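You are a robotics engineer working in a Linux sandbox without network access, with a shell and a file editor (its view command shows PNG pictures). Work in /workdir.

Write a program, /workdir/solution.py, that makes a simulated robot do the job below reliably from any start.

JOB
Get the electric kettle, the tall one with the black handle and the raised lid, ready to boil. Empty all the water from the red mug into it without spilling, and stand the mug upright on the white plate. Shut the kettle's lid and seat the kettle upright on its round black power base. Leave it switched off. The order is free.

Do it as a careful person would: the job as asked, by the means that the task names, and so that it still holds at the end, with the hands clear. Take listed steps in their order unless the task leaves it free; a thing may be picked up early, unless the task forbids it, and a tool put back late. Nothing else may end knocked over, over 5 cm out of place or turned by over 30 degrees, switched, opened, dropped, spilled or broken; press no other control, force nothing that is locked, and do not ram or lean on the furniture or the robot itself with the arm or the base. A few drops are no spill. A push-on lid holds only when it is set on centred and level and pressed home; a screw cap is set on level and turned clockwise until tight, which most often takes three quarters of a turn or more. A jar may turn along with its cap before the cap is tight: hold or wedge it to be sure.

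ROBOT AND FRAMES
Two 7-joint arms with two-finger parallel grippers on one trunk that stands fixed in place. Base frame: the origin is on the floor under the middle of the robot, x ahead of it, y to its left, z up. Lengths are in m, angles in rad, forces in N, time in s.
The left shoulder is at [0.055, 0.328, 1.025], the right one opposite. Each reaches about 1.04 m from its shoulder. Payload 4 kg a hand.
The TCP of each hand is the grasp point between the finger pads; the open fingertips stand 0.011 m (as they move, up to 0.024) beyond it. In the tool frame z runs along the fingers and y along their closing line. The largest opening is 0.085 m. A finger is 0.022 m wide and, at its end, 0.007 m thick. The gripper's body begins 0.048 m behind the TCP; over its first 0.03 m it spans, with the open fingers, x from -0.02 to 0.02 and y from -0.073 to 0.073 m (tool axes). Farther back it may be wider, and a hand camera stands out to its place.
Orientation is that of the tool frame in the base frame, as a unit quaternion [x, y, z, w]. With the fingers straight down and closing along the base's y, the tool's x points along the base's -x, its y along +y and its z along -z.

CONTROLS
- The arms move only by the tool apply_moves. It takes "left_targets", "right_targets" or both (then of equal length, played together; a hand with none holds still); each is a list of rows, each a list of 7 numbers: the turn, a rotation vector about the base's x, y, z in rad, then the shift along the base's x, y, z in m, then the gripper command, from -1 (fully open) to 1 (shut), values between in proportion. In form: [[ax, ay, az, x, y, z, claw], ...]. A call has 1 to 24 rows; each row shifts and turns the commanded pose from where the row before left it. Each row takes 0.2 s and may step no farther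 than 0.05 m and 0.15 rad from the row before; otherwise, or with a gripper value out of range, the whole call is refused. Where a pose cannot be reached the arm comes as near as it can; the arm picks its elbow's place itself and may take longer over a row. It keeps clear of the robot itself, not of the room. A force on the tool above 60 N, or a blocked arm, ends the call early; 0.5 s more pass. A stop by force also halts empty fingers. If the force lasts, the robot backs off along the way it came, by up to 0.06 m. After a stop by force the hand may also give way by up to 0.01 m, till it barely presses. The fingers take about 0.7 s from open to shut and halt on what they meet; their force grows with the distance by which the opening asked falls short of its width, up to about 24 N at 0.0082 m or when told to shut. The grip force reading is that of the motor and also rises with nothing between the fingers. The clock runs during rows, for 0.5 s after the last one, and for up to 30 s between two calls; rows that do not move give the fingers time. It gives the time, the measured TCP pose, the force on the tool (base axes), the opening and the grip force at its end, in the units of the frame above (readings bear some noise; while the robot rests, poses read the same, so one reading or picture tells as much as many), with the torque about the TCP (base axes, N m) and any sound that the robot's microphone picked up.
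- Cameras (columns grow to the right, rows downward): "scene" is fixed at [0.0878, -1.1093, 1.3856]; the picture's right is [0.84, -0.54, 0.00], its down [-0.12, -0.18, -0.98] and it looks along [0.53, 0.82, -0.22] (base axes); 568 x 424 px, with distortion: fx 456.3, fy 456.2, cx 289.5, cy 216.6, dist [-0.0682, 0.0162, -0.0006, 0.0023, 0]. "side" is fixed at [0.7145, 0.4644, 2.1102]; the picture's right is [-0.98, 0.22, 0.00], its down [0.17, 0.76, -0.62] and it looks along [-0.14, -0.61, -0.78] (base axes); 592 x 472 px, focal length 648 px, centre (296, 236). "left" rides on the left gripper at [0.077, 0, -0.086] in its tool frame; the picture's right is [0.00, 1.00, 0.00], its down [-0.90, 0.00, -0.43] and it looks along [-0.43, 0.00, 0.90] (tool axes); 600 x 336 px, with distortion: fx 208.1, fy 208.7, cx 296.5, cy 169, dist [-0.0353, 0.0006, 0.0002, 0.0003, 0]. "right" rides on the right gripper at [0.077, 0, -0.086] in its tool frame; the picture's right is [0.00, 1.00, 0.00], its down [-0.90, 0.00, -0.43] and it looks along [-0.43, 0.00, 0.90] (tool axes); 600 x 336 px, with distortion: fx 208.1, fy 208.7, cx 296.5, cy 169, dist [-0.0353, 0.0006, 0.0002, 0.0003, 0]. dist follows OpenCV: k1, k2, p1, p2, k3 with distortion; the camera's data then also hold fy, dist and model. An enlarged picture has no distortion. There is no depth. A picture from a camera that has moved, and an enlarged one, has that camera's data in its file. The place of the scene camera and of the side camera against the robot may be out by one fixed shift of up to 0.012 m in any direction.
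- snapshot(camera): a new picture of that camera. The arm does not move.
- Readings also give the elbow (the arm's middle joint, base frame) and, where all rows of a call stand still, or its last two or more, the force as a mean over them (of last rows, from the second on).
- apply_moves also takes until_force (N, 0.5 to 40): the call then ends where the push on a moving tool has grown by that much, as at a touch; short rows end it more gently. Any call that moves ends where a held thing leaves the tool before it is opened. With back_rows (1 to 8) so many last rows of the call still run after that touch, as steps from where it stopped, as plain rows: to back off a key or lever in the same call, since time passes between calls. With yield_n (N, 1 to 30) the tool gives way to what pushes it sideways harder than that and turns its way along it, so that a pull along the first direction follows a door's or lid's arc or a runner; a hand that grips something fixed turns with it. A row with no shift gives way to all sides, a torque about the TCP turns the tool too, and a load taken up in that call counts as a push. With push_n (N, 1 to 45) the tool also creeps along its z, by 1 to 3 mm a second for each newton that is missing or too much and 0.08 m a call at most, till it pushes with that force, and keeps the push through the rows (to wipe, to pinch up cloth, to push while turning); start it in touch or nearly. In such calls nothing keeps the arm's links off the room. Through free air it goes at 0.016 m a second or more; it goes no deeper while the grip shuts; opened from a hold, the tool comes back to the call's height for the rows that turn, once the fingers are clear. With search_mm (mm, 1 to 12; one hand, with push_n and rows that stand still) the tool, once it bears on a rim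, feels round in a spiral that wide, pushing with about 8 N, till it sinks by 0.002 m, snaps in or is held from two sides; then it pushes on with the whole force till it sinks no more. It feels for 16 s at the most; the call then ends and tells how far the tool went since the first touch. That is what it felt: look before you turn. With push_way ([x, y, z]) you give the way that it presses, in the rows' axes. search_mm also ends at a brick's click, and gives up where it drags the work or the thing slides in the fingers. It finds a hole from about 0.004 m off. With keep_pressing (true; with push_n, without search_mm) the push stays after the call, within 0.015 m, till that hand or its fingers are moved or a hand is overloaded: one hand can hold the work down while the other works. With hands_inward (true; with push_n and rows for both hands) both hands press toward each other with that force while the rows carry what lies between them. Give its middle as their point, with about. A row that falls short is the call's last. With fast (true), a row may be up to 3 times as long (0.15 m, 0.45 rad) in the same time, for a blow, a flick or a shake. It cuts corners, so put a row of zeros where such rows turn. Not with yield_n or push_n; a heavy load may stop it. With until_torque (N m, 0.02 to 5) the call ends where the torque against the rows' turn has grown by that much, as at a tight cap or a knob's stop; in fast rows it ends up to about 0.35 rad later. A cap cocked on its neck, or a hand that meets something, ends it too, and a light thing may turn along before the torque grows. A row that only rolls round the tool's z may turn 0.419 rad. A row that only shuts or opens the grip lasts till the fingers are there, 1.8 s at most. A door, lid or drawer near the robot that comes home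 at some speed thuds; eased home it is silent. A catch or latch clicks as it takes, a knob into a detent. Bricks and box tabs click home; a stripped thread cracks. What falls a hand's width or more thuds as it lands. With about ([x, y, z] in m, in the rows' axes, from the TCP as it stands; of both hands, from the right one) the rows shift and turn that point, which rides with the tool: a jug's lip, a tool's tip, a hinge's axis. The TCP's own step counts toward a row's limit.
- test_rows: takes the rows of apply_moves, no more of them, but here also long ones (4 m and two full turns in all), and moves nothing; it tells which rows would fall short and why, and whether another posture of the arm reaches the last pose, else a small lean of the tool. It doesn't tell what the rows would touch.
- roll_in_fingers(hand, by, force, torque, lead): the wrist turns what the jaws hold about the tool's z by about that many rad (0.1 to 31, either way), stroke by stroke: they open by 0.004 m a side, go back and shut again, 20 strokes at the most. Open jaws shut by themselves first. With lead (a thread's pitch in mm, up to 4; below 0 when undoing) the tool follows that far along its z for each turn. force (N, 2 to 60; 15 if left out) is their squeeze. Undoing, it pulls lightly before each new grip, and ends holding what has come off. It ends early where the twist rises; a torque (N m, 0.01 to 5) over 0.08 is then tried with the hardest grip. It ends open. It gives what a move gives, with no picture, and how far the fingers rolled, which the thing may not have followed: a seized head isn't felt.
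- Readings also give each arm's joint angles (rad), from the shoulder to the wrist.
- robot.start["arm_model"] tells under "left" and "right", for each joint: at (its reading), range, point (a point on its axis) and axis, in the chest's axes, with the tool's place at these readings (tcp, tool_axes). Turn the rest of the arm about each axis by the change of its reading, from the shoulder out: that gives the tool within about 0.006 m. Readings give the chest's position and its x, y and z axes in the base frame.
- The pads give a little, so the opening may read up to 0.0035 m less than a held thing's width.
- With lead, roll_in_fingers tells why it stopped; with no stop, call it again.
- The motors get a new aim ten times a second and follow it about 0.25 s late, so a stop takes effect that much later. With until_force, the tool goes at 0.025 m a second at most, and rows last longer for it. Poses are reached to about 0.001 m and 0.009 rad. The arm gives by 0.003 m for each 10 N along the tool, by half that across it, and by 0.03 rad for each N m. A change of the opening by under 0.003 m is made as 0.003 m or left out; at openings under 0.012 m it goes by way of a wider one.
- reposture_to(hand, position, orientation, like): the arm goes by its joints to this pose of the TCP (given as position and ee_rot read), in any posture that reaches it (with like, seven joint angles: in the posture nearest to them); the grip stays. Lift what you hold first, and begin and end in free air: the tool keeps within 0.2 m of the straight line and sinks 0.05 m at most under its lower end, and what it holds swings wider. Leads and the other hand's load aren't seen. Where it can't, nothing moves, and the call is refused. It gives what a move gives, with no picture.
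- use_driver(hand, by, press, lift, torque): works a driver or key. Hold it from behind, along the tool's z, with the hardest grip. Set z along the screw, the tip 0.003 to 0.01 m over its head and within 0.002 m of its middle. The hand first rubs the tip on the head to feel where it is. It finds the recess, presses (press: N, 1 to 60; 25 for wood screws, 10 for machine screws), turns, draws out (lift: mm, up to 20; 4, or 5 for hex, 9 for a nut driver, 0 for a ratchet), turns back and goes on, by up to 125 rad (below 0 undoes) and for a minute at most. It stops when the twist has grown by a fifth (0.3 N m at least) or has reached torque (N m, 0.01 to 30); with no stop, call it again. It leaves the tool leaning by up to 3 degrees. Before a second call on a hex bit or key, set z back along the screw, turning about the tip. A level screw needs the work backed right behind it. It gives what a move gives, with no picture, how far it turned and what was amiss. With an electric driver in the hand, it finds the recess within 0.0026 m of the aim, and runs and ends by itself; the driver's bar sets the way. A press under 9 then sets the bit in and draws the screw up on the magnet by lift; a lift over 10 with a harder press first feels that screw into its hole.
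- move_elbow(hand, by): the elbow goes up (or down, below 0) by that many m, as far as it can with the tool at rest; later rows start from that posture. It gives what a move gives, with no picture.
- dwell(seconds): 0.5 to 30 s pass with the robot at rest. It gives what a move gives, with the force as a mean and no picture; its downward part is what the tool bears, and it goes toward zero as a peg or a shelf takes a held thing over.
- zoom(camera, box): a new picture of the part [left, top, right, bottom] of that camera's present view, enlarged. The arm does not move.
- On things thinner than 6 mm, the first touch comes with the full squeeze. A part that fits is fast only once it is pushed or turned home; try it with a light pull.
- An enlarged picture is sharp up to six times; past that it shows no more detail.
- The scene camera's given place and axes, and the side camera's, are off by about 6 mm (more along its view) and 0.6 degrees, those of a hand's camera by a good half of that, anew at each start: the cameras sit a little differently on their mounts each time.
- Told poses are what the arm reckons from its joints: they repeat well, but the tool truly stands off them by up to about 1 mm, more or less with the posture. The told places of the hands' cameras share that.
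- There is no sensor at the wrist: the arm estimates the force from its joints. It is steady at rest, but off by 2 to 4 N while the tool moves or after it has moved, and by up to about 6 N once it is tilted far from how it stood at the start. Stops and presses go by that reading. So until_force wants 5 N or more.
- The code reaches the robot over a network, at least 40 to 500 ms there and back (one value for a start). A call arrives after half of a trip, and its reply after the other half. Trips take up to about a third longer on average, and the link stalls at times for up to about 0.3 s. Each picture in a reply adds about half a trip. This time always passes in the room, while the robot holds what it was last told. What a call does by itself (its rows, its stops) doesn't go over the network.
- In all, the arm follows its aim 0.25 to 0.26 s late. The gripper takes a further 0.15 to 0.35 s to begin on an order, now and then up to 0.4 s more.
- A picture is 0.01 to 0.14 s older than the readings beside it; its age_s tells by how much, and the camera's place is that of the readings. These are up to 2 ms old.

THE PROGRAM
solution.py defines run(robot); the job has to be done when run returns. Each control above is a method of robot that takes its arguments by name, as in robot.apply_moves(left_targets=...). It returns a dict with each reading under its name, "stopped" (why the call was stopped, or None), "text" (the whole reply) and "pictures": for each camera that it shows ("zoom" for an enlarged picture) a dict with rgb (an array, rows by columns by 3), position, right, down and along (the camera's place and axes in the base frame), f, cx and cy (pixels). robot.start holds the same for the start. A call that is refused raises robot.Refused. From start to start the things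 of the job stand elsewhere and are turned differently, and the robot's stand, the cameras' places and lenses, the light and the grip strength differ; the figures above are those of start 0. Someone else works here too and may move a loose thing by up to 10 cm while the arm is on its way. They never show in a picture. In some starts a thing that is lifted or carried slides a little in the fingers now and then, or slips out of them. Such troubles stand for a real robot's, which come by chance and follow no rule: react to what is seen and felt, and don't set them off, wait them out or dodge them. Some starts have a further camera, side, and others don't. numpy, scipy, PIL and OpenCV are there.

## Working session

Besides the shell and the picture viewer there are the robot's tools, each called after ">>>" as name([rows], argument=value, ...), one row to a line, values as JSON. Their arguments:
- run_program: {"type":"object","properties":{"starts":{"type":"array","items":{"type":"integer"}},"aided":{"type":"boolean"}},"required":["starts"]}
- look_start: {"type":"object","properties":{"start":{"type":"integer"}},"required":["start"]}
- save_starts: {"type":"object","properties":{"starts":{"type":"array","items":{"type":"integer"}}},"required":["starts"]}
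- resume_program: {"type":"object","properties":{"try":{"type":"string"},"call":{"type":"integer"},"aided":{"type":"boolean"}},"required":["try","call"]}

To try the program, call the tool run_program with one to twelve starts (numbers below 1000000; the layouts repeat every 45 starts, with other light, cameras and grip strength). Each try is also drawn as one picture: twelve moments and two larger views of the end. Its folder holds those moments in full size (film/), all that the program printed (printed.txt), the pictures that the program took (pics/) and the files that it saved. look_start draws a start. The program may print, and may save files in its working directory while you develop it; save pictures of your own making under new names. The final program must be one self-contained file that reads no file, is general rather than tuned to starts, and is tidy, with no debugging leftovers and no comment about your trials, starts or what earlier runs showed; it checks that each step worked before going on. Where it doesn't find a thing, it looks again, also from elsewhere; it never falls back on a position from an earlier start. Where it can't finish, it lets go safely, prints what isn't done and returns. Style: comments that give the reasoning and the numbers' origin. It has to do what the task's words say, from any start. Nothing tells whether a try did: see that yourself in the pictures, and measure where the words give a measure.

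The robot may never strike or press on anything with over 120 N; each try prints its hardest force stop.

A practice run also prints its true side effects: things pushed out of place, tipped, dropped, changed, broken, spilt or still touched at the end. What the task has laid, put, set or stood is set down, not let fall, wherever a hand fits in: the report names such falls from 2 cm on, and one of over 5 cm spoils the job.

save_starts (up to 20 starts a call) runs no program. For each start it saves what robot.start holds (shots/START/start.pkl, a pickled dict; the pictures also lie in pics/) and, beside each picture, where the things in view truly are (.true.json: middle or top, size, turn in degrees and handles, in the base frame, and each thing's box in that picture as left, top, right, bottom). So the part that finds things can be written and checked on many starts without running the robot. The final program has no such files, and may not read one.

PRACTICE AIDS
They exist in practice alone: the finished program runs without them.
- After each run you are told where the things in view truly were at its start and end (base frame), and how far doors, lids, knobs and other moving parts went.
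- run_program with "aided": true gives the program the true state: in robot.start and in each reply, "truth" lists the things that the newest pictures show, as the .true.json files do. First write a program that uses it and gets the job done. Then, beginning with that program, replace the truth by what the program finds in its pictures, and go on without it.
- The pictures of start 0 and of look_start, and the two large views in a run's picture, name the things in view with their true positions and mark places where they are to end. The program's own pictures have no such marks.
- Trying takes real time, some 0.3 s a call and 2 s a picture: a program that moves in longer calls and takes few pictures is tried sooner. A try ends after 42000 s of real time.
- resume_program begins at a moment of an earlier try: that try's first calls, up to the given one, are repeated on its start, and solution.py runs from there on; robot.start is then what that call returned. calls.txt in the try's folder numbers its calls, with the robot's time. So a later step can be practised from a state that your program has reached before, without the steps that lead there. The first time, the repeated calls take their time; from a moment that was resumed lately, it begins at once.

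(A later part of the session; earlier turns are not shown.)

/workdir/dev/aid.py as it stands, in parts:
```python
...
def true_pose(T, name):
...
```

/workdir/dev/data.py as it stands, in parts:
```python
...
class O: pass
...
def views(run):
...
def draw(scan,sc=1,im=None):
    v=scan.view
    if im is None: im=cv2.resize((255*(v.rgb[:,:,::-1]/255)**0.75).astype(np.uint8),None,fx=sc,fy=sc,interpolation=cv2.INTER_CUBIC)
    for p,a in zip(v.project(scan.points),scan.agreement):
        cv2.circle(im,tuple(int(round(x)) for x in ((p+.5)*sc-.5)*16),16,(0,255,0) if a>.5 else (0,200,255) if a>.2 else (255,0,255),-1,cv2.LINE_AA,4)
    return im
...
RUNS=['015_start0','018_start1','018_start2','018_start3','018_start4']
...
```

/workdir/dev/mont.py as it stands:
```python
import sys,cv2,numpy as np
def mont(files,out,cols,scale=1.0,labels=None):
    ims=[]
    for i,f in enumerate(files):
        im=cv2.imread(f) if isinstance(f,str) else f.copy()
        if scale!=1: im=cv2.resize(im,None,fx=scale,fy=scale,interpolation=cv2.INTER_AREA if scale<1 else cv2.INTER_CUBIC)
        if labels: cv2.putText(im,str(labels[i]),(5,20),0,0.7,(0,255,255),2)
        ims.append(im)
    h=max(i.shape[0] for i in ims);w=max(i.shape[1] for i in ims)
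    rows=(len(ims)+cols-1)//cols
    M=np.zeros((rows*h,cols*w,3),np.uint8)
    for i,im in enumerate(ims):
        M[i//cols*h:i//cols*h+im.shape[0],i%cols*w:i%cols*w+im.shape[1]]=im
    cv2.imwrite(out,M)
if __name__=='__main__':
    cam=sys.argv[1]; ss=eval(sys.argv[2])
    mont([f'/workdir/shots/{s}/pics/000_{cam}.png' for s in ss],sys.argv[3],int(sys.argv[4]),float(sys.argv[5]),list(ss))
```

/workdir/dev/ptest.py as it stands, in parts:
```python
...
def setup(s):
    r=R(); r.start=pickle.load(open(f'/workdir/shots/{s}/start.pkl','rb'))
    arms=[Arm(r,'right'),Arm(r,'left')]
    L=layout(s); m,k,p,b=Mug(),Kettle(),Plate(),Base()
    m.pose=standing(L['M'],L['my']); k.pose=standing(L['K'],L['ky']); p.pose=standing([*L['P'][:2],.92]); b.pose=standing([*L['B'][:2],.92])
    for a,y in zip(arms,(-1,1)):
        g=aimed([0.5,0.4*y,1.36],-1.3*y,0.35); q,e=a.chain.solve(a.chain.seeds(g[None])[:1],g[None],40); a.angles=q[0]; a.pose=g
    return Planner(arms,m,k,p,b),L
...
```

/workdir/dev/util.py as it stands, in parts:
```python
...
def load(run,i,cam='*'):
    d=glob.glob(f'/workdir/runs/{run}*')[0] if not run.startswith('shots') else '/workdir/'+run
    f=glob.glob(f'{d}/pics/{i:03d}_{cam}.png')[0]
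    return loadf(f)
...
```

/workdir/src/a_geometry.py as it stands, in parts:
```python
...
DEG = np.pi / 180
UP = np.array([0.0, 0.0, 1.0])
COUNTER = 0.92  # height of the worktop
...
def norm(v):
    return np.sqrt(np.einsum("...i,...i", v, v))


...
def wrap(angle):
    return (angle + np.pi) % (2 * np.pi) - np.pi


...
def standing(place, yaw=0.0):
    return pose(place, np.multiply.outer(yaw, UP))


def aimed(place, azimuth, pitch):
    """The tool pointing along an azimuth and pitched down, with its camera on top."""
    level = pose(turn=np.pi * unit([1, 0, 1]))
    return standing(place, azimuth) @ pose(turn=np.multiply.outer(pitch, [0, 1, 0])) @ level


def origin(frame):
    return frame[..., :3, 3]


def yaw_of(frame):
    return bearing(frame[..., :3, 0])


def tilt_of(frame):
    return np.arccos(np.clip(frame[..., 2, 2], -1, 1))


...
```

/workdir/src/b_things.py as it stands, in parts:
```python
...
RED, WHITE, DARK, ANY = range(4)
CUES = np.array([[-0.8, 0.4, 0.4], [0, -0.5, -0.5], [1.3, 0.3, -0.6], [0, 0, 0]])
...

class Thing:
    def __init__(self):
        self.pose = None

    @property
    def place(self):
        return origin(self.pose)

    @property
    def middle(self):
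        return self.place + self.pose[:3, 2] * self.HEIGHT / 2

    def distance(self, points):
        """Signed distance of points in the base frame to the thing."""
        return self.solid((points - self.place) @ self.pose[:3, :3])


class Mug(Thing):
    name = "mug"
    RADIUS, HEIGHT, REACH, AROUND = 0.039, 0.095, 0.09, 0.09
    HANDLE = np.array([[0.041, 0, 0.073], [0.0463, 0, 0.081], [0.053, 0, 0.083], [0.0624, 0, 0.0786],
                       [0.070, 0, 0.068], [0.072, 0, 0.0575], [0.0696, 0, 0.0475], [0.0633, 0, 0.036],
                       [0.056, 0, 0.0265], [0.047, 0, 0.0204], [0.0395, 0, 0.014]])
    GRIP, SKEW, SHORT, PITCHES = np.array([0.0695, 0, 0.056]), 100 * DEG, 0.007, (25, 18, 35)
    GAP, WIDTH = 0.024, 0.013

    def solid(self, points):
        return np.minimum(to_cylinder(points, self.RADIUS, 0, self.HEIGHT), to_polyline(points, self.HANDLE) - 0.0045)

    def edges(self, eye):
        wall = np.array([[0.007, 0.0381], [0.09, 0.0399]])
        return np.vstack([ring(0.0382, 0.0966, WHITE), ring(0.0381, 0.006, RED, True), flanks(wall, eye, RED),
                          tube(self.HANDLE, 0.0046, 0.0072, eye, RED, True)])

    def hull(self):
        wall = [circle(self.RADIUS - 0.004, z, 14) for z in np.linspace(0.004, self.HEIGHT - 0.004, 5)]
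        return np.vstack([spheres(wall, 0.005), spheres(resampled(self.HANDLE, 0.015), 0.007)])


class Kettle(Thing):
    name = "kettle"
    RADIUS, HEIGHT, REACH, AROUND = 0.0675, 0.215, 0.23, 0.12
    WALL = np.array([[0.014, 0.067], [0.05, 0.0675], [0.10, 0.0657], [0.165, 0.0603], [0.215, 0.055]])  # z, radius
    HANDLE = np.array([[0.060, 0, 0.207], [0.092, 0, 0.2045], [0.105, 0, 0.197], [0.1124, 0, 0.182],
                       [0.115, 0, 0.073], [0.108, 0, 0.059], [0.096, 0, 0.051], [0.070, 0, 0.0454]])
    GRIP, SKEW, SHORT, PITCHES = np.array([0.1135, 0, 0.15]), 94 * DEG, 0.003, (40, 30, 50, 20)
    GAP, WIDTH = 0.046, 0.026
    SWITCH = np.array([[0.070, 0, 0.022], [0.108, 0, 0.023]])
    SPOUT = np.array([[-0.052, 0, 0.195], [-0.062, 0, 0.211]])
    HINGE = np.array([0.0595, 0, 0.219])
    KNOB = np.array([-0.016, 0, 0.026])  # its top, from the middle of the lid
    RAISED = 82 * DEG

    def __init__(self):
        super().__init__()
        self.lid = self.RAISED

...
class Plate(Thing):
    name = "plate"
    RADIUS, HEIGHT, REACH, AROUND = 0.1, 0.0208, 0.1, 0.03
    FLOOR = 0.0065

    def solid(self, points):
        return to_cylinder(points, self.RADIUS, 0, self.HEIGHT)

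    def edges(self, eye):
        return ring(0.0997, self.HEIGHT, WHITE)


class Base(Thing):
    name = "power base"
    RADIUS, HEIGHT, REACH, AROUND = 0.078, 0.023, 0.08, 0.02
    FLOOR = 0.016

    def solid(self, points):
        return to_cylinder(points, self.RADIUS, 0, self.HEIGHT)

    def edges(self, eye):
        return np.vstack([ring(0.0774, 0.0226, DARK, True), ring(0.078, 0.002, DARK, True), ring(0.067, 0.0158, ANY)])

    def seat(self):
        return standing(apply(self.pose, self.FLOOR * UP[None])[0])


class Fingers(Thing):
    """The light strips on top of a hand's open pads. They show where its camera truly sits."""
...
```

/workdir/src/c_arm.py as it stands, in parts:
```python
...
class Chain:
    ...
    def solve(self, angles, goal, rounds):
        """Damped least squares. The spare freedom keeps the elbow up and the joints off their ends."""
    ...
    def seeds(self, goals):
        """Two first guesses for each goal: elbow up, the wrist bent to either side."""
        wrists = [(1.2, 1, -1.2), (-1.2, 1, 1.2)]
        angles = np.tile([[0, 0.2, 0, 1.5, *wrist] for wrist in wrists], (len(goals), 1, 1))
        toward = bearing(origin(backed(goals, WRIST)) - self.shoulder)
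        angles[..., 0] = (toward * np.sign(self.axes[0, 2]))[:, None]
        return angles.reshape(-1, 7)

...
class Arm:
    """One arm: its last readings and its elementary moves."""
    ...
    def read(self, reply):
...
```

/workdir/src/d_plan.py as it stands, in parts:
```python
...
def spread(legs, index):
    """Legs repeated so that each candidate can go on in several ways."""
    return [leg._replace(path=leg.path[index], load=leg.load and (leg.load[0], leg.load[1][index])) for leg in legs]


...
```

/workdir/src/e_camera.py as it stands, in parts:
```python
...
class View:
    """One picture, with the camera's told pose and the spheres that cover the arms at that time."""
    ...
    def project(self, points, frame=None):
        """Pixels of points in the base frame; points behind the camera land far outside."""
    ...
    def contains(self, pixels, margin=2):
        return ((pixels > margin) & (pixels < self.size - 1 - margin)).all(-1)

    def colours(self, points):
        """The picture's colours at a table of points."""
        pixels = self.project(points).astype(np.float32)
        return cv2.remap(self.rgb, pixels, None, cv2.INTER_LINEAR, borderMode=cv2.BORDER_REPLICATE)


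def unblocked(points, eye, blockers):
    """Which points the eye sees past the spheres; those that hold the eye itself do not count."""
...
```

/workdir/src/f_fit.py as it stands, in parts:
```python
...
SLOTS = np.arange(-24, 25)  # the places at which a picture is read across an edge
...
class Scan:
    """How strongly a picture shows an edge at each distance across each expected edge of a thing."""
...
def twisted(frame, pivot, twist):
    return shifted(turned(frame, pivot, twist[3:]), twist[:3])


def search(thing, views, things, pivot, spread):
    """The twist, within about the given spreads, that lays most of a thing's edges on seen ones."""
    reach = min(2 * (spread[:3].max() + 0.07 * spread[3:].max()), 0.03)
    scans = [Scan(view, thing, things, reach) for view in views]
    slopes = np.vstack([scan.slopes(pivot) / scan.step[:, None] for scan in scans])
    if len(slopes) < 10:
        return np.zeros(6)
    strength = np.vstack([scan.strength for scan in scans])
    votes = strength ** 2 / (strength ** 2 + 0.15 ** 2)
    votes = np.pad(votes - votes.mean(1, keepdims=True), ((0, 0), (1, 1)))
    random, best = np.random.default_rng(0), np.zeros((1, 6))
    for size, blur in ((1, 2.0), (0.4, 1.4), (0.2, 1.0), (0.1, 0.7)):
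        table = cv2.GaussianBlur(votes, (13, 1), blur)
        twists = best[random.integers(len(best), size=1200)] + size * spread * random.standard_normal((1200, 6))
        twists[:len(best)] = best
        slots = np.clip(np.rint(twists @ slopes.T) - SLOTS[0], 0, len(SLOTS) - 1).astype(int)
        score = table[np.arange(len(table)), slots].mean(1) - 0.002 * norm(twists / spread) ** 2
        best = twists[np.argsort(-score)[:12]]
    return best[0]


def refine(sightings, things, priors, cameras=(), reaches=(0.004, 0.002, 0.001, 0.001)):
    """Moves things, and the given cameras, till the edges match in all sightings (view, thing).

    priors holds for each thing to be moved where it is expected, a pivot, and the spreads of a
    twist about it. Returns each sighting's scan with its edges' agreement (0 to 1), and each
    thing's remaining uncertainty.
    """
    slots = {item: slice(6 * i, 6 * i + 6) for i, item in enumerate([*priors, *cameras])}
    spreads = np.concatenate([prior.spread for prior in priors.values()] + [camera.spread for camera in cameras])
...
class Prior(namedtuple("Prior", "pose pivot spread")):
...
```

View /workdir/v/a.png

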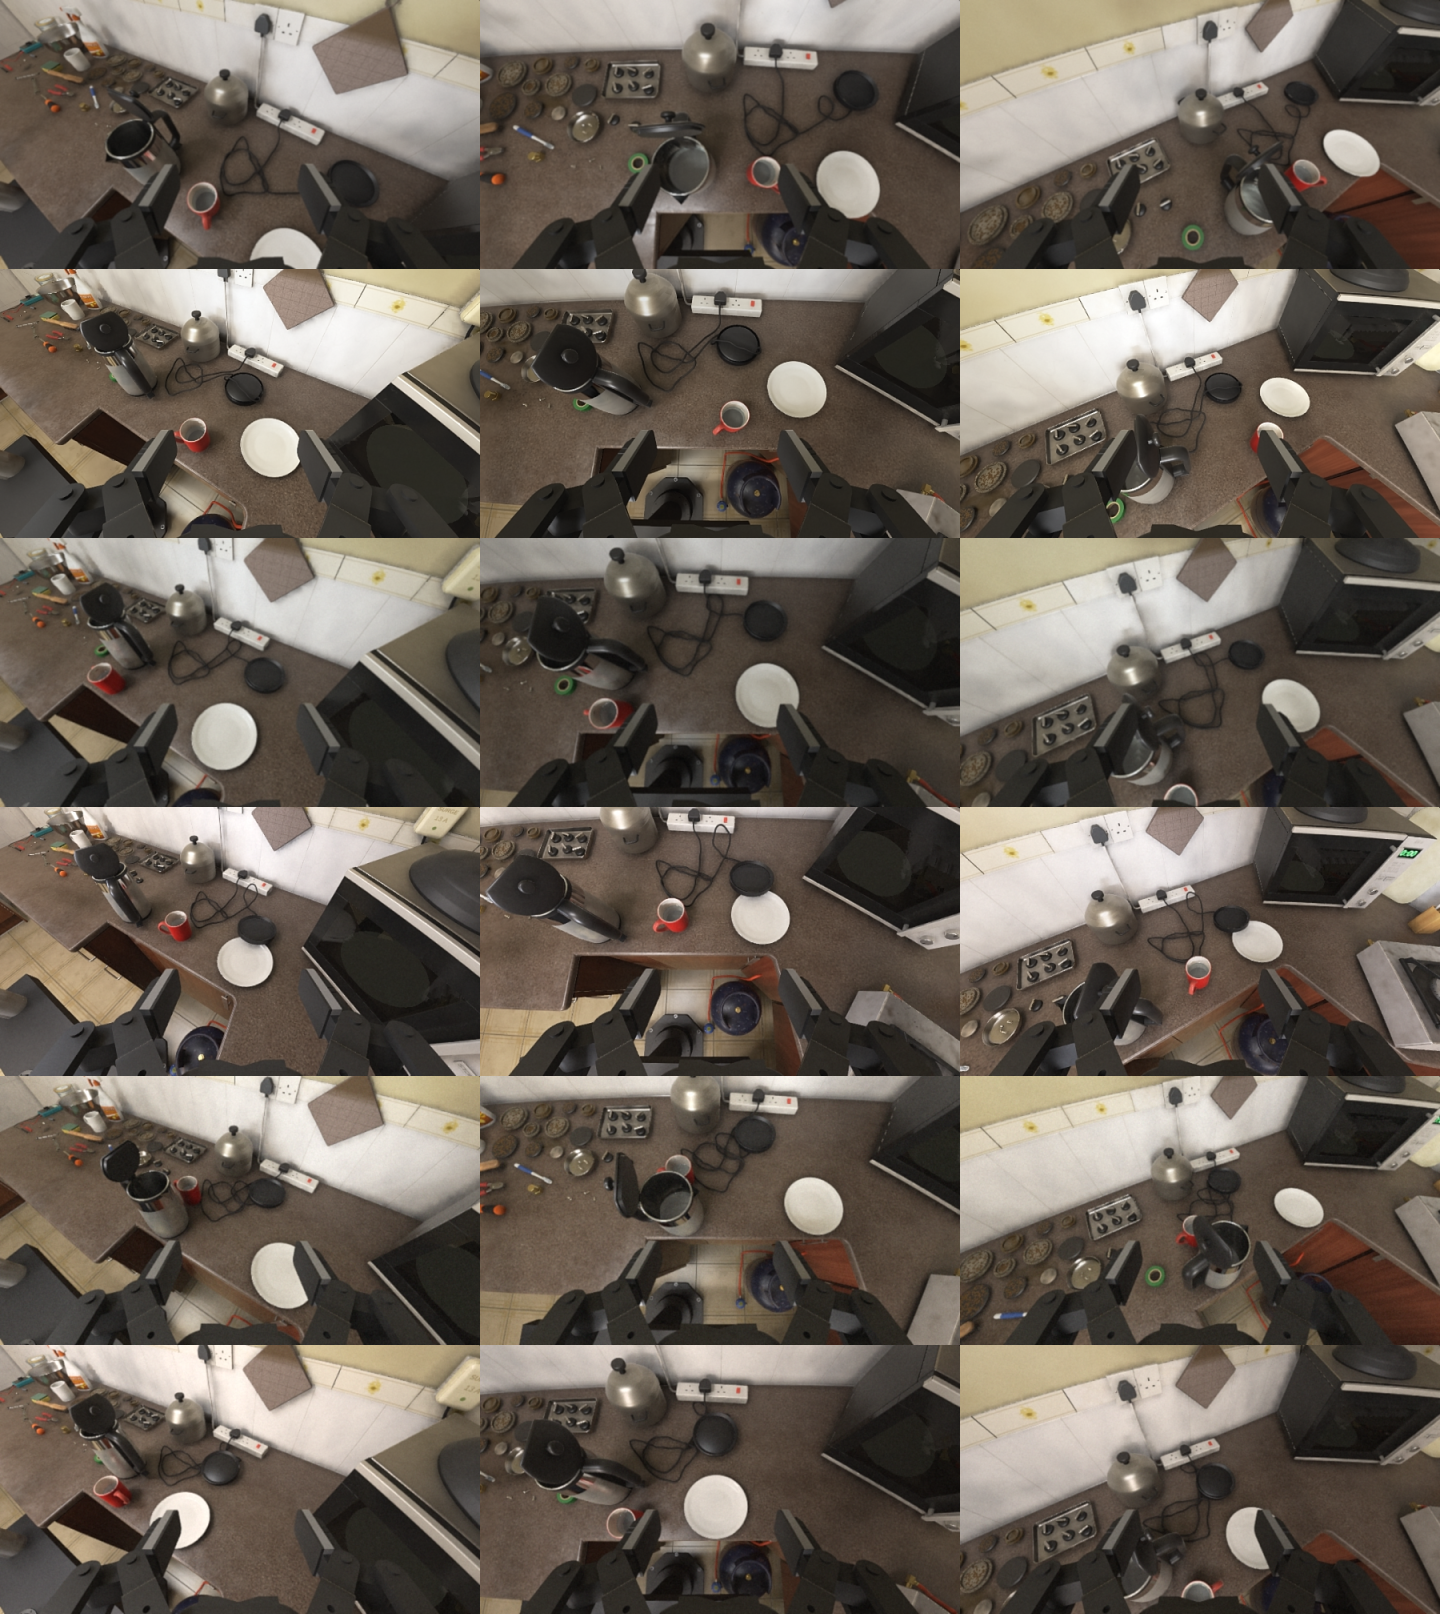

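```bash
cd /workdir && cat > dev/det.py <<'E'
import sys; sys.path.insert(0,'/workdir/dev')
from data import *
CELL=0.003
GRID=np.stack(np.meshgrid(np.arange(0.25,1.15,CELL),np.arange(-1.05,0.45,CELL),COUNTER,indexing='ij'),-1)[:,:,0]
def votes(view,height,rings,fill):
    pts=GRID+height*UP
    col=view.colours(pts); ins=view.contains(view.project(pts))
    few=pts[2::5,2::5]; ins&=cv2.resize(unblocked(few.reshape(-1,3),origin(view.pose),view.blockers).reshape(few.shape[:2]).astype(np.uint8),ins.shape[::-1])>0
    grey=col.mean(2); br=25+cv2.blur(grey,(7,7)); rim=0; radius=rings[0][0]
    n=int(1.4*radius/CELL); x,y=np.mgrid[-n:n+1,-n:n+1]*CELL; r=np.hypot(x,y)+1e-9
    for rr,cue in rings:
        level=col@CUES[cue].astype(np.float32)
        gx=cv2.Sobel(level,cv2.CV_32F,0,1)/4/br; gy=cv2.Sobel(level,cv2.CV_32F,1,0)/4/br
        m=ins/(np.hypot(gx,gy)+0.1)
        band=np.exp(-0.5*((r-rr)/0.002)**2); band/=band.sum()
        rim=rim+cv2.filter2D(gx*m,-1,band*x/r)+cv2.filter2D(gy*m,-1,band*y/r)
    rel=grey/np.median(view.rgb.mean(2))
    if fill==RED: tint=np.clip(8*(col[...,0]/(col.sum(2)+10)-0.47),0,1); disc=(r<1.4*radius)*1.; g=6
    elif fill==WHITE: tint=np.clip(rel-1,0,1); disc=(r<0.9*radius)*1.; g=1
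    else: tint=np.clip(2*(1-rel),0,1); disc=(r<0.9*radius)*1.; g=1
    f=np.minimum(g*cv2.filter2D(tint*ins,-1,disc/disc.sum()),1)
    return cv2.dilate(rim*(0.15+f),np.ones((3,3))), cv2.filter2D(ins.astype(float),-1,band)
MARK={'mug':(.0966,[(.0385,WHITE)],RED),'kettle':(.215,[(.0525,DARK),(.058,WHITE)],DARK),'plate':(.0208,[(.0997,WHITE)],WHITE),'power base':(.02,[(.0774,DARK)],DARK)}
for r in RUNS+[f'021_start{s}' for s in (5,6,8,9,11,13,19,23,25,36,37,39)]:
    V=views(r); W=[v for v in V if v.e['what']=='survey' and v.camera.name in('left','right')]; T=W[-1].e['T']
    if len(W)==6: W=W[:3]+W[5:]
    out=''
    for t in (Mug(),Kettle(),Plate(),Base()):
        tr=origin(true_pose(T,t.name)); t0=time.time()
        vs=[votes(v,*MARK[t.name]) for v in W]
        S=sum(v[0] for v in vs)/(1+sum(v[1] for v in vs))
        res=[]
        for k in range(8):
            i=np.unravel_index(S.argmax(),S.shape); res.append((S[i],norm((GRID[i]-tr)[:2]),GRID[i])); S[norm(GRID-GRID[i])<0.04]=-1
        k=next((k for k in range(8) if res[k][1]<.03),None); f=next(x for x in res if x[1]>=.03)
        out+=' | %s '%t.name[:5]+('#%d %.2f %2.0fmm'%(k,res[k][0],res[k][1]*1000) if k is not None else 'MISS')+' vs %.2f'%f[0]+(' (%.2f %.2f)'%tuple(f[2][:2]) if k!=0 else '')
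    print(r.ljust(11),out)
E
python3 dev/det.py; python3 - <<'E'
import sys; sys.path.insert(0,'/workdir/dev')
from ptest import *
P,L=setup(0); r,l=P.arms
for p,a,pi in (([.5,-.08,1.36],0,50),([.5,-.06,1.35],10,50),([.52,-.06,1.35],0,55),([.52,-.06,1.35],15,55),([.45,-.33,1.35],0,50)):
    g=aimed(p,a*DEG,pi*DEG); q,e=r.chain.solve(r.chain.seeds(g[None]),g,40); print(p,a,pi,q.round(2),e.round(3))
print(r.chain.high)
E
```

```text
015_start0   | mug #0 0.21  3mm vs 0.07 | kettl #0 0.38 13mm vs 0.15 | plate #0 0.69  2mm vs 0.15 | power #0 0.38 26mm vs 0.23
018_start1   | mug #0 0.20  2mm vs 0.07 | kettl #0 0.65  4mm vs 0.13 | plate #0 0.45  1mm vs 0.16 | power #0 0.34  5mm vs 0.18
018_start2   | mug #0 0.19  4mm vs 0.08 | kettl #0 0.78  2mm vs 0.11 | plate #0 0.58  6mm vs 0.14 | power #0 0.47  6mm vs 0.20
018_start3   | mug #0 0.28  3mm vs 0.09 | kettl #0 0.62  2mm vs 0.13 | plate #0 0.66  1mm vs 0.14 | power #0 0.37  9mm vs 0.19
018_start4   | mug #0 0.23  7mm vs 0.08 | kettl #0 0.74  6mm vs 0.15 | plate #0 0.63  9mm vs 0.13 | power #0 0.26 13mm vs 0.18
021_start5   | mug #0 0.33  2mm vs 0.12 | kettl #0 0.58  4mm vs 0.12 | plate #0 0.70  3mm vs 0.12 | power #0 0.30 11mm vs 0.22
021_start6   | mug #0 0.21  1mm vs 0.07 | kettl #0 0.81  2mm vs 0.17 | plate #0 0.62  2mm vs 0.13 | power #0 0.43 16mm vs 0.21
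021_start8   | mug #0 0.21  4mm vs 0.06 | kettl #0 0.43  2mm vs 0.12 | plate #0 0.43  4mm vs 0.15 | power #0 0.42 10mm vs 0.21
021_start9   | mug #0 0.25  8mm vs 0.07 | kettl #0 0.49  7mm vs 0.13 | plate #0 0.57  3mm vs 0.15 | power #0 0.31 16mm vs 0.21
021_start11  | mug #0 0.26  4mm vs 0.07 | kettl #0 0.46 10mm vs 0.13 | plate #0 0.63  2mm vs 0.14 | power #0 0.30  6mm vs 0.18
021_start13  | mug #0 0.23  6mm vs 0.08 | kettl #0 0.37 12mm vs 0.12 | plate #0 0.50  3mm vs 0.16 | power #0 0.28 14mm vs 0.20
021_start19  | mug #0 0.16  7mm vs 0.07 | kettl #0 0.44 15mm vs 0.13 | plate #0 0.65  7mm vs 0.11 | power #0 0.38 13mm vs 0.21
021_start23  | mug #0 0.20  7mm vs 0.07 | kettl #0 0.50  9mm vs 0.17 | plate #0 0.54  5mm vs 0.11 | power #0 0.24  4mm vs 0.18
021_start25  | mug #0 0.25  6mm vs 0.09 | kettl #0 0.58  2mm vs 0.17 | plate #0 0.63  4mm vs 0.15 | power #0 0.39 11mm vs 0.20
021_start36  | mug #0 0.30  3mm vs 0.08 | kettl #0 0.58  5mm vs 0.12 | plate #0 0.58  4mm vs 0.11 | power #0 0.45  4mm vs 0.23
021_start37  | mug #0 0.22  3mm vs 0.08 | kettl #0 0.64  3mm vs 0.14 | plate #0 0.54  5mm vs 0.09 | power #0 0.32 17mm vs 0.19
021_start39  | mug #0 0.27  5mm vs 0.10 | kettl #0 0.50  3mm vs 0.14 | plate #0 0.53  2mm vs 0.15 | power #0 0.25  8mm vs 0.19
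[0.5, -0.08, 1.36] 0 50 [[ 0.84  0.18  0.06  0.86  0.46  1.57 -0.66]
 [ 0.66  0.19 -0.21  0.86  0.55  1.59 -0.7 ]] [0. 0.]
[0.5, -0.06, 1.35] 10 50 [[ 0.74  0.15 -0.03  0.94  0.38  1.45 -0.52]
 [ 0.66  0.15 -0.15  0.94  0.41  1.46 -0.54]] [0. 0.]
[0.52, -0.06, 1.35] 0 55 [[ 0.82  0.32  0.13  0.65  0.34  1.69 -0.58]
 [ 0.81  0.32  0.1   0.65  0.36  1.69 -0.59]] [0. 0.]
[0.52, -0.06, 1.35] 15 55 [[ 0.64  0.24 -0.03  0.75  0.23  1.57 -0.33]
 [ 0.72  0.24  0.11  0.76  0.18  1.57 -0.31]] [0. 0.]
[0.45, -0.33, 1.35] 0 50 [[ 0.14 -0.21  0.09  1.28  0.05  1.37 -0.03]
 [-0.16 -0.2  -0.1   1.27 -0.06  1.37  0.05]] [0. 0.]
[2.8     2.19911 2.8     2.53073 2.8     2.04204 2.8    ]
```

```bash
cd /workdir && python3 - <<'E'
s=open('src/f_fit.py').read()
a=s.index('def search('); b=s.index('def refine(')
s=s[:a]+'''def search(sightings, things, pivot, spread, tries=1000):
    """The twist, within about the given spreads, that lays most edges on seen ones, and its score."""
    reach = min(2 * (spread[:3].max() + 0.07 * spread[3:].max()), 0.035)
    scans = [Scan(view, thing, things, reach) for view, thing in sightings]
    slopes = np.vstack([scan.slopes(pivot) / scan.step[:, None] for scan in scans]).astype(np.float32)
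    if len(slopes) < 10:
        return np.zeros(6), 0
    strength = np.vstack([scan.strength for scan in scans])
    votes = strength ** 2 / (strength ** 2 + 0.15 ** 2)
    votes = np.pad(votes - votes.mean(1, keepdims=True), ((0, 0), (1, 1)))
    random, best = np.random.default_rng(0), np.zeros((1, 6))
    for size, blur in ((1, 2.0), (0.4, 1.4), (0.2, 1.0), (0.1, 0.7)):
        table = cv2.GaussianBlur(votes, (13, 1), blur)
        twists = best[random.integers(len(best), size=tries)] + size * spread * random.standard_normal((tries, 6))
        twists[:len(best)] = best
        slots = np.clip(twists.astype(np.float32) @ slopes.T + 0.5 - SLOTS[0], 0, len(SLOTS) - 1).astype(int)
        scores = table[np.arange(len(table)), slots].mean(1) - 0.002 * norm(twists / spread) ** 2
        best = twists[np.argsort(-scores)[:12]]
    return best[0], scores.max()


'''+s[b:]
open('src/f_fit.py','w').write(s)

s=open('src/b_things.py').read()
s=s.replace('''    GAP, WIDTH = 0.024, 0.013
''','''    GAP, WIDTH = 0.024, 0.013
    MARK = 0.0966, [(0.0385, WHITE)], RED
''').replace('''    GAP, WIDTH = 0.046, 0.026
''','''    GAP, WIDTH = 0.046, 0.026
    MARK = 0.215, [(0.0525, DARK), (0.058, WHITE)], DARK
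''').replace('''    FLOOR = 0.0065
''','''    FLOOR = 0.0065
    MARK = 0.0208, [(0.0997, WHITE)], WHITE
''').replace('''    FLOOR = 0.016
''','''    FLOOR = 0.016
    MARK = 0.02, [(0.0774, DARK)], DARK
''').replace('''class Thing:
''','''class Thing:
    HANDLE = None

''')
open('src/b_things.py','w').write(s)
E
cat > src/g_eyes.py <<'E'


# ---------------------------------------------------------------- finding the things

# The part of the worktop that is searched: all that the right hand can reach.
CELL = 0.003
GRID = np.stack(np.meshgrid(np.arange(0.25, 1.15, CELL), np.arange(-1.05, 0.45, CELL), COUNTER, indexing="ij"), -1)[:, :, 0]


def mark_votes(view, height, rings, colour):
    """For each place on the worktop, how well a thing's round top shows there, and how much of it could."""
    points = GRID + height * UP
    coarse = points[2::5, 2::5]
    free = unblocked(coarse.reshape(-1, 3), origin(view.pose), view.blockers).reshape(coarse.shape[:2])
    seen = view.contains(view.project(points)) & np.kron(free, np.ones((5, 5), bool))
    colours = view.colours(points)
    grey = colours.mean(2)
    cells = int(1.4 * rings[0][0] / CELL)
    x, y = np.mgrid[-cells:cells + 1, -cells:cells + 1] * CELL
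    radii, votes = np.hypot(x, y) + 1e-9, 0
    for radius, cue in rings:
        slopes = np.gradient(cv2.GaussianBlur(colours @ CUES[cue], (3, 3), 0.5)) / (12 + cv2.blur(grey, (7, 7)) / 2)
        slopes *= seen / (np.hypot(*slopes) + 0.1)
        band = np.exp(-0.5 * ((radii - radius) / 0.002) ** 2)
        band /= band.sum()
        votes = votes + sum(cv2.filter2D(slope, -1, band * way / radii) for slope, way in zip(slopes, (x, y)))
    # Light and dark count against the picture's own middle grey. The mug's red lies round its white inside.
    light = grey / np.median(view.rgb.mean(2)) - 1
    tint = {RED: 8 * (colours[..., 0] / (3 * grey + 10) - 0.47), WHITE: light, DARK: -2 * light}[colour]
    patch, gain = (radii < 1.4 * rings[0][0], 6) if colour == RED else (radii < 0.9 * rings[0][0], 1)
    fill = np.minimum(gain * cv2.filter2D(np.clip(tint, 0, 1) * seen, -1, patch / patch.sum()), 1)
    return cv2.dilate(votes * (0.15 + fill), np.ones((3, 3))), cv2.filter2D(seen.astype(float), -1, band)


def likely_places(thing, views):
    """The places where the views together suggest the thing, the likeliest first."""
    votes, seen = np.sum([mark_votes(view, *thing.MARK) for view in views], 0)
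    score, places = votes / (1 + seen), []
    for _ in range(3):
        places.append(GRID[np.unravel_index(score.argmax(), score.shape)])
        score[norm(GRID - places[-1]) < 0.04] = -1
    return places
E
cat > dev/sv.py <<'E'
import sys; sys.path.insert(0,'/workdir/dev')
from data import *
ALL=RUNS+[f'021_start{s}' for s in (5,6,8,9,11,13,19,23,25,36,37,39)]
for r in [ALL[i] for i in eval(sys.argv[1])]:
    V=views(r); V=V[:15]+V[25:30] if r in RUNS else V
    H=[v for v in V if v.camera.name in('left','right')]; W=[v for v in H if v.e['what']=='survey']; T=W[-1].e['T']
    things=[Mug(),Kettle(),Plate(),Base()]; cams=list({v.camera:0 for v in H}); t0=time.time()
    rb=O(); rb.start=pickle.load(open('/workdir/shots/%s/start.pkl'%r.split('start')[1],'rb'))
    fs=[(View(c,rb.start['pictures'][c.name],np.zeros((0,4))),Fingers(Arm(rb,c.name))) for c in cams]
    refine(fs,[],{},cams,(.005,.003,.0015,.001)); S={}; out=''
    for t in things: t.pose=standing(likely_places(t,W)[0]); S[t]=[(v,t) for v in H if v.e['what']=='survey '+t.name]
    t1=time.time()
    for t in things:
        tw,sc=search(S[t],things,t.place,np.array([.012,.012,1e-4,1e-4,1e-4,1e-4])); t.pose=twisted(t.pose,t.place,tw)
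        if t.HANDLE is not None:
            res=[]; place=t.place
            for yaw in np.arange(18)*20*DEG:
                t.pose=standing(place,yaw); tw,sc=search(S[t],things,place,np.array([.003,.003,1e-4,1e-4,1e-4,.12]),100); res.append((sc,yaw,twisted(t.pose,place,tw)))
            res.sort(key=lambda x:-x[0]); t.pose=res[0][2]; nx=next(x for x in res if abs(wrap(x[1]-res[0][1]))>.6)
            out+=' %s %.3f/%.3f'%(t.name[0],res[0][0],nx[0])
    t2=time.time()
    pri={t:Prior(t.pose,t.place,np.array([.02,.02,.0005,.003,.003,.3] if t.name!='power base' else [.02,.02,.005,.08,.08,.01])) for t in things}
    scans,doubt=refine(sum(S.values(),[])+fs,things,pri,cams,(.006,.004,.002,.001,.001))
    for t in things:
        tr=true_pose(T,t.name); d=(t.place-origin(tr))*1000; ag=np.concatenate([s.agreement for s in scans if s.thing is t])
        out+=' | %s %s %s a%.2f'%(t.name[:2],d.round(1)[:3 if t.name=='power base' else 2],'%.0f'%(wrap(yaw_of(t.pose)-yaw_of(tr))/DEG) if t.HANDLE is not None else 't%.0f/%d'%(tilt_of(t.pose)/DEG,T['kettle base']['tilt']) if t.name=='power base' else '',ag.mean())
    print(r[4:].ljust(8),out,'%.1f %.1f %.1f'%(t1-t0,t2-t1,time.time()-t2),flush=True)
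E
python3 dev/sv.py "range(0,17,2)" > v/o1.txt & python3 dev/sv.py "range(1,17,2)" > v/o2.txt; wait; cat v/o1.txt v/o2.txt
```

```text
start0    m 0.506/0.458 k 0.278/0.217 | mu [-1.7  0.9] -0 a0.79 | ke [-1.2 -0.3] -0 a0.71 | pl [-2.4  0.5]  a0.97 | po [-3.2 -0.1  0.5] t0/0 a0.66 2.0 4.3 1.5
start2    m 0.488/0.449 k 0.316/0.274 | mu [-0.5 -1.1] -0 a0.71 | ke [ 0.2 -0.3] -1 a0.77 | pl [-0.8 -0.2]  a0.92 | po [-0.8 -0.6  0.8] t1/0 a0.60 1.6 2.6 0.9
start4    m 0.283/0.226 k 0.197/0.192 | mu [0.3 1. ] 0 a0.81 | ke [0.3 0.2] 1 a0.84 | pl [0.2 1.6]  a0.98 | po [-0.2  1.   0.2] t0/0 a0.68 1.8 3.0 1.5
start6    m 0.558/0.533 k 0.457/0.403 | mu [0.  0.5] 0 a0.78 | ke [0.4 0.3] -0 a0.82 | pl [-0.3  0.9]  a0.96 | po [-0.7  0.1  0.6] t0/0 a0.72 1.8 3.5 1.0
start9    m 0.496/0.486 k 0.339/0.235 | mu [1.6 0.4] 1 a0.72 | ke [0.5 1.2] 0 a0.65 | pl [2.  1.2]  a0.86 | po [1.2 1.5 1.5] t0/0 a0.53 1.5 2.8 1.0
start13   m 0.454/0.388 k 0.287/0.184 | mu [ 0.1 -0.3] -0 a0.83 | ke [-0.1  0.6] -0 a0.75 | pl [-0.4  0.3]  a0.84 | po [ 0.4  0.1 -0.4] t5/5 a0.64 1.6 3.3 1.4
start23   m 0.539/0.492 k 0.286/0.208 | mu [-0.6  0.7] 0 a0.84 | ke [0.3 0.9] 0 a0.78 | pl [-0.6  1. ]  a0.88 | po [-0.8  0.8  0.4] t3/177 a0.54 1.9 3.5 1.4
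start36   m 0.509/0.463 k 0.285/0.202 | mu [-0.1 -0.1] 0 a0.79 | ke [ 1.  -0.1] -0 a0.78 | pl [-1.7 -0.8]  a0.95 | po [-3.2 -2.4 -4.8] t5/10 a0.45 1.9 2.6 1.0
start39   m 0.510/0.472 k 0.272/0.186 | mu [-0.8 -1.6] -1 a0.84 | ke [-0.7 -1.4] -0 a0.74 | pl [-1.5 -1. ]  a0.90 | po [-3.  -2.4 -7.1] t2/10 a0.36 1.5 2.8 1.0
start1    m 0.457/0.416 k 0.337/0.248 | mu [-1.3  0.3] -0 a0.77 | ke [-0.4 -0.2] -0 a0.75 | pl [-1.5  0.1]  a0.89 | po [-2.5  0.3 -0.2] t6/6 a0.62 2.0 3.9 1.3
start3    m 0.529/0.518 k 0.371/0.284 | mu [ 0.6 -0.1] -0 a0.75 | ke [0.9 0.1] 0 a0.76 | pl [0.5 0.6]  a0.97 | po [0.2 0.1 1.1] t1/0 a0.60 1.9 2.8 1.0
start5    m 0.601/0.517 k 0.335/0.253 | mu [-0.4 -0.9] -0 a0.81 | ke [ 0.  -1.3] 1 a0.76 | pl [-0.8 -0.3]  a0.95 | po [-1.7 -0.6  0.8] t0/0 a0.64 1.6 3.2 1.3
start8    m 0.676/0.606 k 0.307/0.303 | mu [ 0.6 -0.4] -0 a0.79 | ke [ 1.3 -0.5] -0 a0.72 | pl [ 1. -0.]  a0.86 | po [ 0.1 -0.9  0.8] t1/0 a0.66 1.8 3.1 1.1
start11   m 0.466/0.418 k 0.334/0.330 | mu [ 1.4 -1.2] 0 a0.81 | ke [ 2.6 -1.5] -36 a0.67 | pl [ 1.8 -0.5]  a0.97 | po [ 1.6 -1.2  1.4] t0/0 a0.50 1.8 3.8 1.4
start19   m 0.476/0.450 k 0.346/0.283 | mu [0.4 0.4] 0 a0.74 | ke [-0.2  1.2] 0 a0.79 | pl [0.5 1.5]  a0.98 | po [-0.2  1.6  0.7] t0/0 a0.66 1.9 3.6 1.3
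start25   m 0.560/0.543 k 0.361/0.249 | mu [-0.4  0.3] 0 a0.75 | ke [-0.1  0.4] 0 a0.68 | pl [-0.4  0.7]  a0.92 | po [-0.5 -0.2  0.1] t1/0 a0.53 2.0 3.5 0.9
start37   m 0.530/0.501 k 0.416/0.312 | mu [-0.   0.7] -0 a0.72 | ke [1.3 0.5] 1 a0.76 | pl [1.  1.3]  a0.77 | po [-0.2  1.5  1.6] t0/0 a0.59 1.5 3.2 1.0
```

```bash
cd /workdir && python3 - <<'E'
s=open('src/f_fit.py').read()
s=s.replace("return best[0], scores.max()","return best[0], scores.max() * len(table)")
open('src/f_fit.py','w').write(s)
s=open('dev/sv.py').read()
s=s.replace("""    for t in things:
        tr=true""","""    b=things[3]; b.pose=standing(b.place*[1,1,0]+(COUNTER+.004)*UP)
    tw,sc=search(S[b],things,b.place,np.array([.004,.004,.005,.08,.08,1e-4]),2000); b.pose=twisted(b.pose,b.place,tw)
    sc2,_=refine(S[b],things,{b:Prior(b.pose,b.place,np.array([.01,.01,.005,.08,.08,.01]))},(),(.002,.001,.001)); scans=[s for s in scans if s.thing is not b]+sc2
    if r[-2:] in ('36','39','23'): mont([draw(s) for s in sc2],'/workdir/v/b%s.png'%r[-2:],4,0.7)
    for t in things:
        tr=true""").replace("%.3f/%.3f","%.0f/%.0f")
open('dev/sv.py','w').write(s)
E
python3 dev/sv.py "range(0,17,2)" > v/o1.txt & python3 dev/sv.py "range(1,17,2)" > v/o2.txt; wait; cat v/o1.txt v/o2.txt | cut -c1-170; python3 -c "
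import sys; sys.path.insert(0,'dev')
from mont import mont
mont(['v/b23.png','v/b36.png','v/b39.png'],'v/a.png',1)"
```

```text
start0    m 207/187 k 410/375 | mu [-1.7  0.9] -0 a0.79 | ke [-1.2 -0.3] -0 a0.71 | pl [-2.4  0.5]  a0.97 | po [-3.2 -0.   0.5] t0/0 a0.66 2.1 4.2 1.7
start2    m 193/163 k 414/370 | mu [-0.5 -1.1] -0 a0.71 | ke [ 0.2 -0.3] -1 a0.77 | pl [-0.8 -0.2]  a0.92 | po [-0.8 -0.6  0.8] t1/0 a0.60 1.7 3.0 1.6
start4    m 100/78 k 307/266 | mu [0.3 1. ] 0 a0.81 | ke [0.3 0.2] 1 a0.84 | pl [0.2 1.6]  a0.98 | po [-0.2  1.   0.2] t0/0 a0.68 2.0 3.5 1.7
start6    m 224/192 k 701/557 | mu [0.  0.5] 0 a0.78 | ke [0.4 0.3] -0 a0.82 | pl [-0.3  0.9]  a0.96 | po [-0.7  0.1  0.6] t0/0 a0.72 1.9 3.2 1.7
start9    m 225/183 k 457/332 | mu [1.6 0.4] 1 a0.72 | ke [0.5 1.2] 0 a0.65 | pl [2.  1.2]  a0.86 | po [1.2 1.5 1.5] t0/0 a0.53 2.0 3.6 1.6
start13   m 167/148 k 350/233 | mu [ 0.1 -0.3] -0 a0.83 | ke [-0.1  0.6] -0 a0.75 | pl [-0.4  0.3]  a0.84 | po [ 0.3  0.1 -0.4] t5/5 a0.64 1.7 2.9 1.3
start23   m 208/187 k 396/301 | mu [-0.6  0.7] 0 a0.84 | ke [0.3 0.9] 0 a0.78 | pl [-0.6  1. ]  a0.88 | po [-0.8  0.8  0.4] t3/177 a0.54 1.6 3.7 1.8
start36   m 256/218 k 387/265 | mu [-0.1 -0.1] 0 a0.79 | ke [ 1.  -0.1] -0 a0.78 | pl [-1.7 -0.8]  a0.95 | po [-3.7 -2.2  1.7] t10/10 a0.69 2.0 3.8 1.7
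start39   m 121/120 k 337/261 | mu [-0.8 -1.6] 157 a0.77 | ke [-0.7 -1.4] -0 a0.74 | pl [-1.5 -1. ]  a0.90 | po [ 0.1 -1.9  1.5] t10/10 a0.58 2.0 3.5 1.7
start1    m 185/141 k 412/353 | mu [-1.3  0.3] -0 a0.77 | ke [-0.4 -0.2] -0 a0.75 | pl [-1.5  0.1]  a0.89 | po [-2.6  0.4  0.1] t6/6 a0.63 1.6 2.8 1.3
start3    m 233/193 k 536/435 | mu [ 0.6 -0.1] -0 a0.75 | ke [0.9 0.1] 0 a0.76 | pl [0.5 0.6]  a0.97 | po [ 0.2 -0.   1. ] t1/0 a0.60 1.5 2.9 1.7
start5    m 224/189 k 438/350 | mu [-0.4 -0.9] -0 a0.81 | ke [ 0.  -1.3] 1 a0.76 | pl [-0.8 -0.3]  a0.95 | po [-1.7 -0.6  0.8] t0/0 a0.64 2.0 3.6 1.3
start8    m 178/149 k 412/358 | mu [ 0.6 -0.4] -0 a0.79 | ke [ 1.3 -0.5] -0 a0.72 | pl [ 1. -0.]  a0.86 | po [ 0.1 -0.8  0.9] t1/0 a0.66 1.9 2.8 1.0
start11   m 184/167 k 508/470 | mu [ 1.4 -1.4] 0 a0.81 | ke [ 2.3 -1.7] 0 a0.76 | pl [ 1.9 -0.7]  a0.97 | po [ 1.6 -1.2  1.5] t0/0 a0.50 1.8 3.3 1.5
start19   m 185/160 k 510/395 | mu [0.4 0.4] 0 a0.74 | ke [-0.2  1.2] 0 a0.79 | pl [0.5 1.5]  a0.98 | po [-0.2  1.6  0.7] t0/0 a0.66 1.6 2.8 1.2
start25   m 158/152 k 483/381 | mu [-0.4  0.3] 0 a0.75 | ke [-0.1  0.4] 0 a0.68 | pl [-0.4  0.7]  a0.92 | po [-0.5 -0.2  0.2] t1/0 a0.53 1.6 3.1 1.5
start37   m 171/148 k 630/484 | mu [-0.   0.7] -0 a0.72 | ke [1.3 0.5] 1 a0.76 | pl [1.  1.3]  a0.77 | po [-0.2  1.5  1.6] t0/0 a0.59 1.9 4.0 1.8
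```

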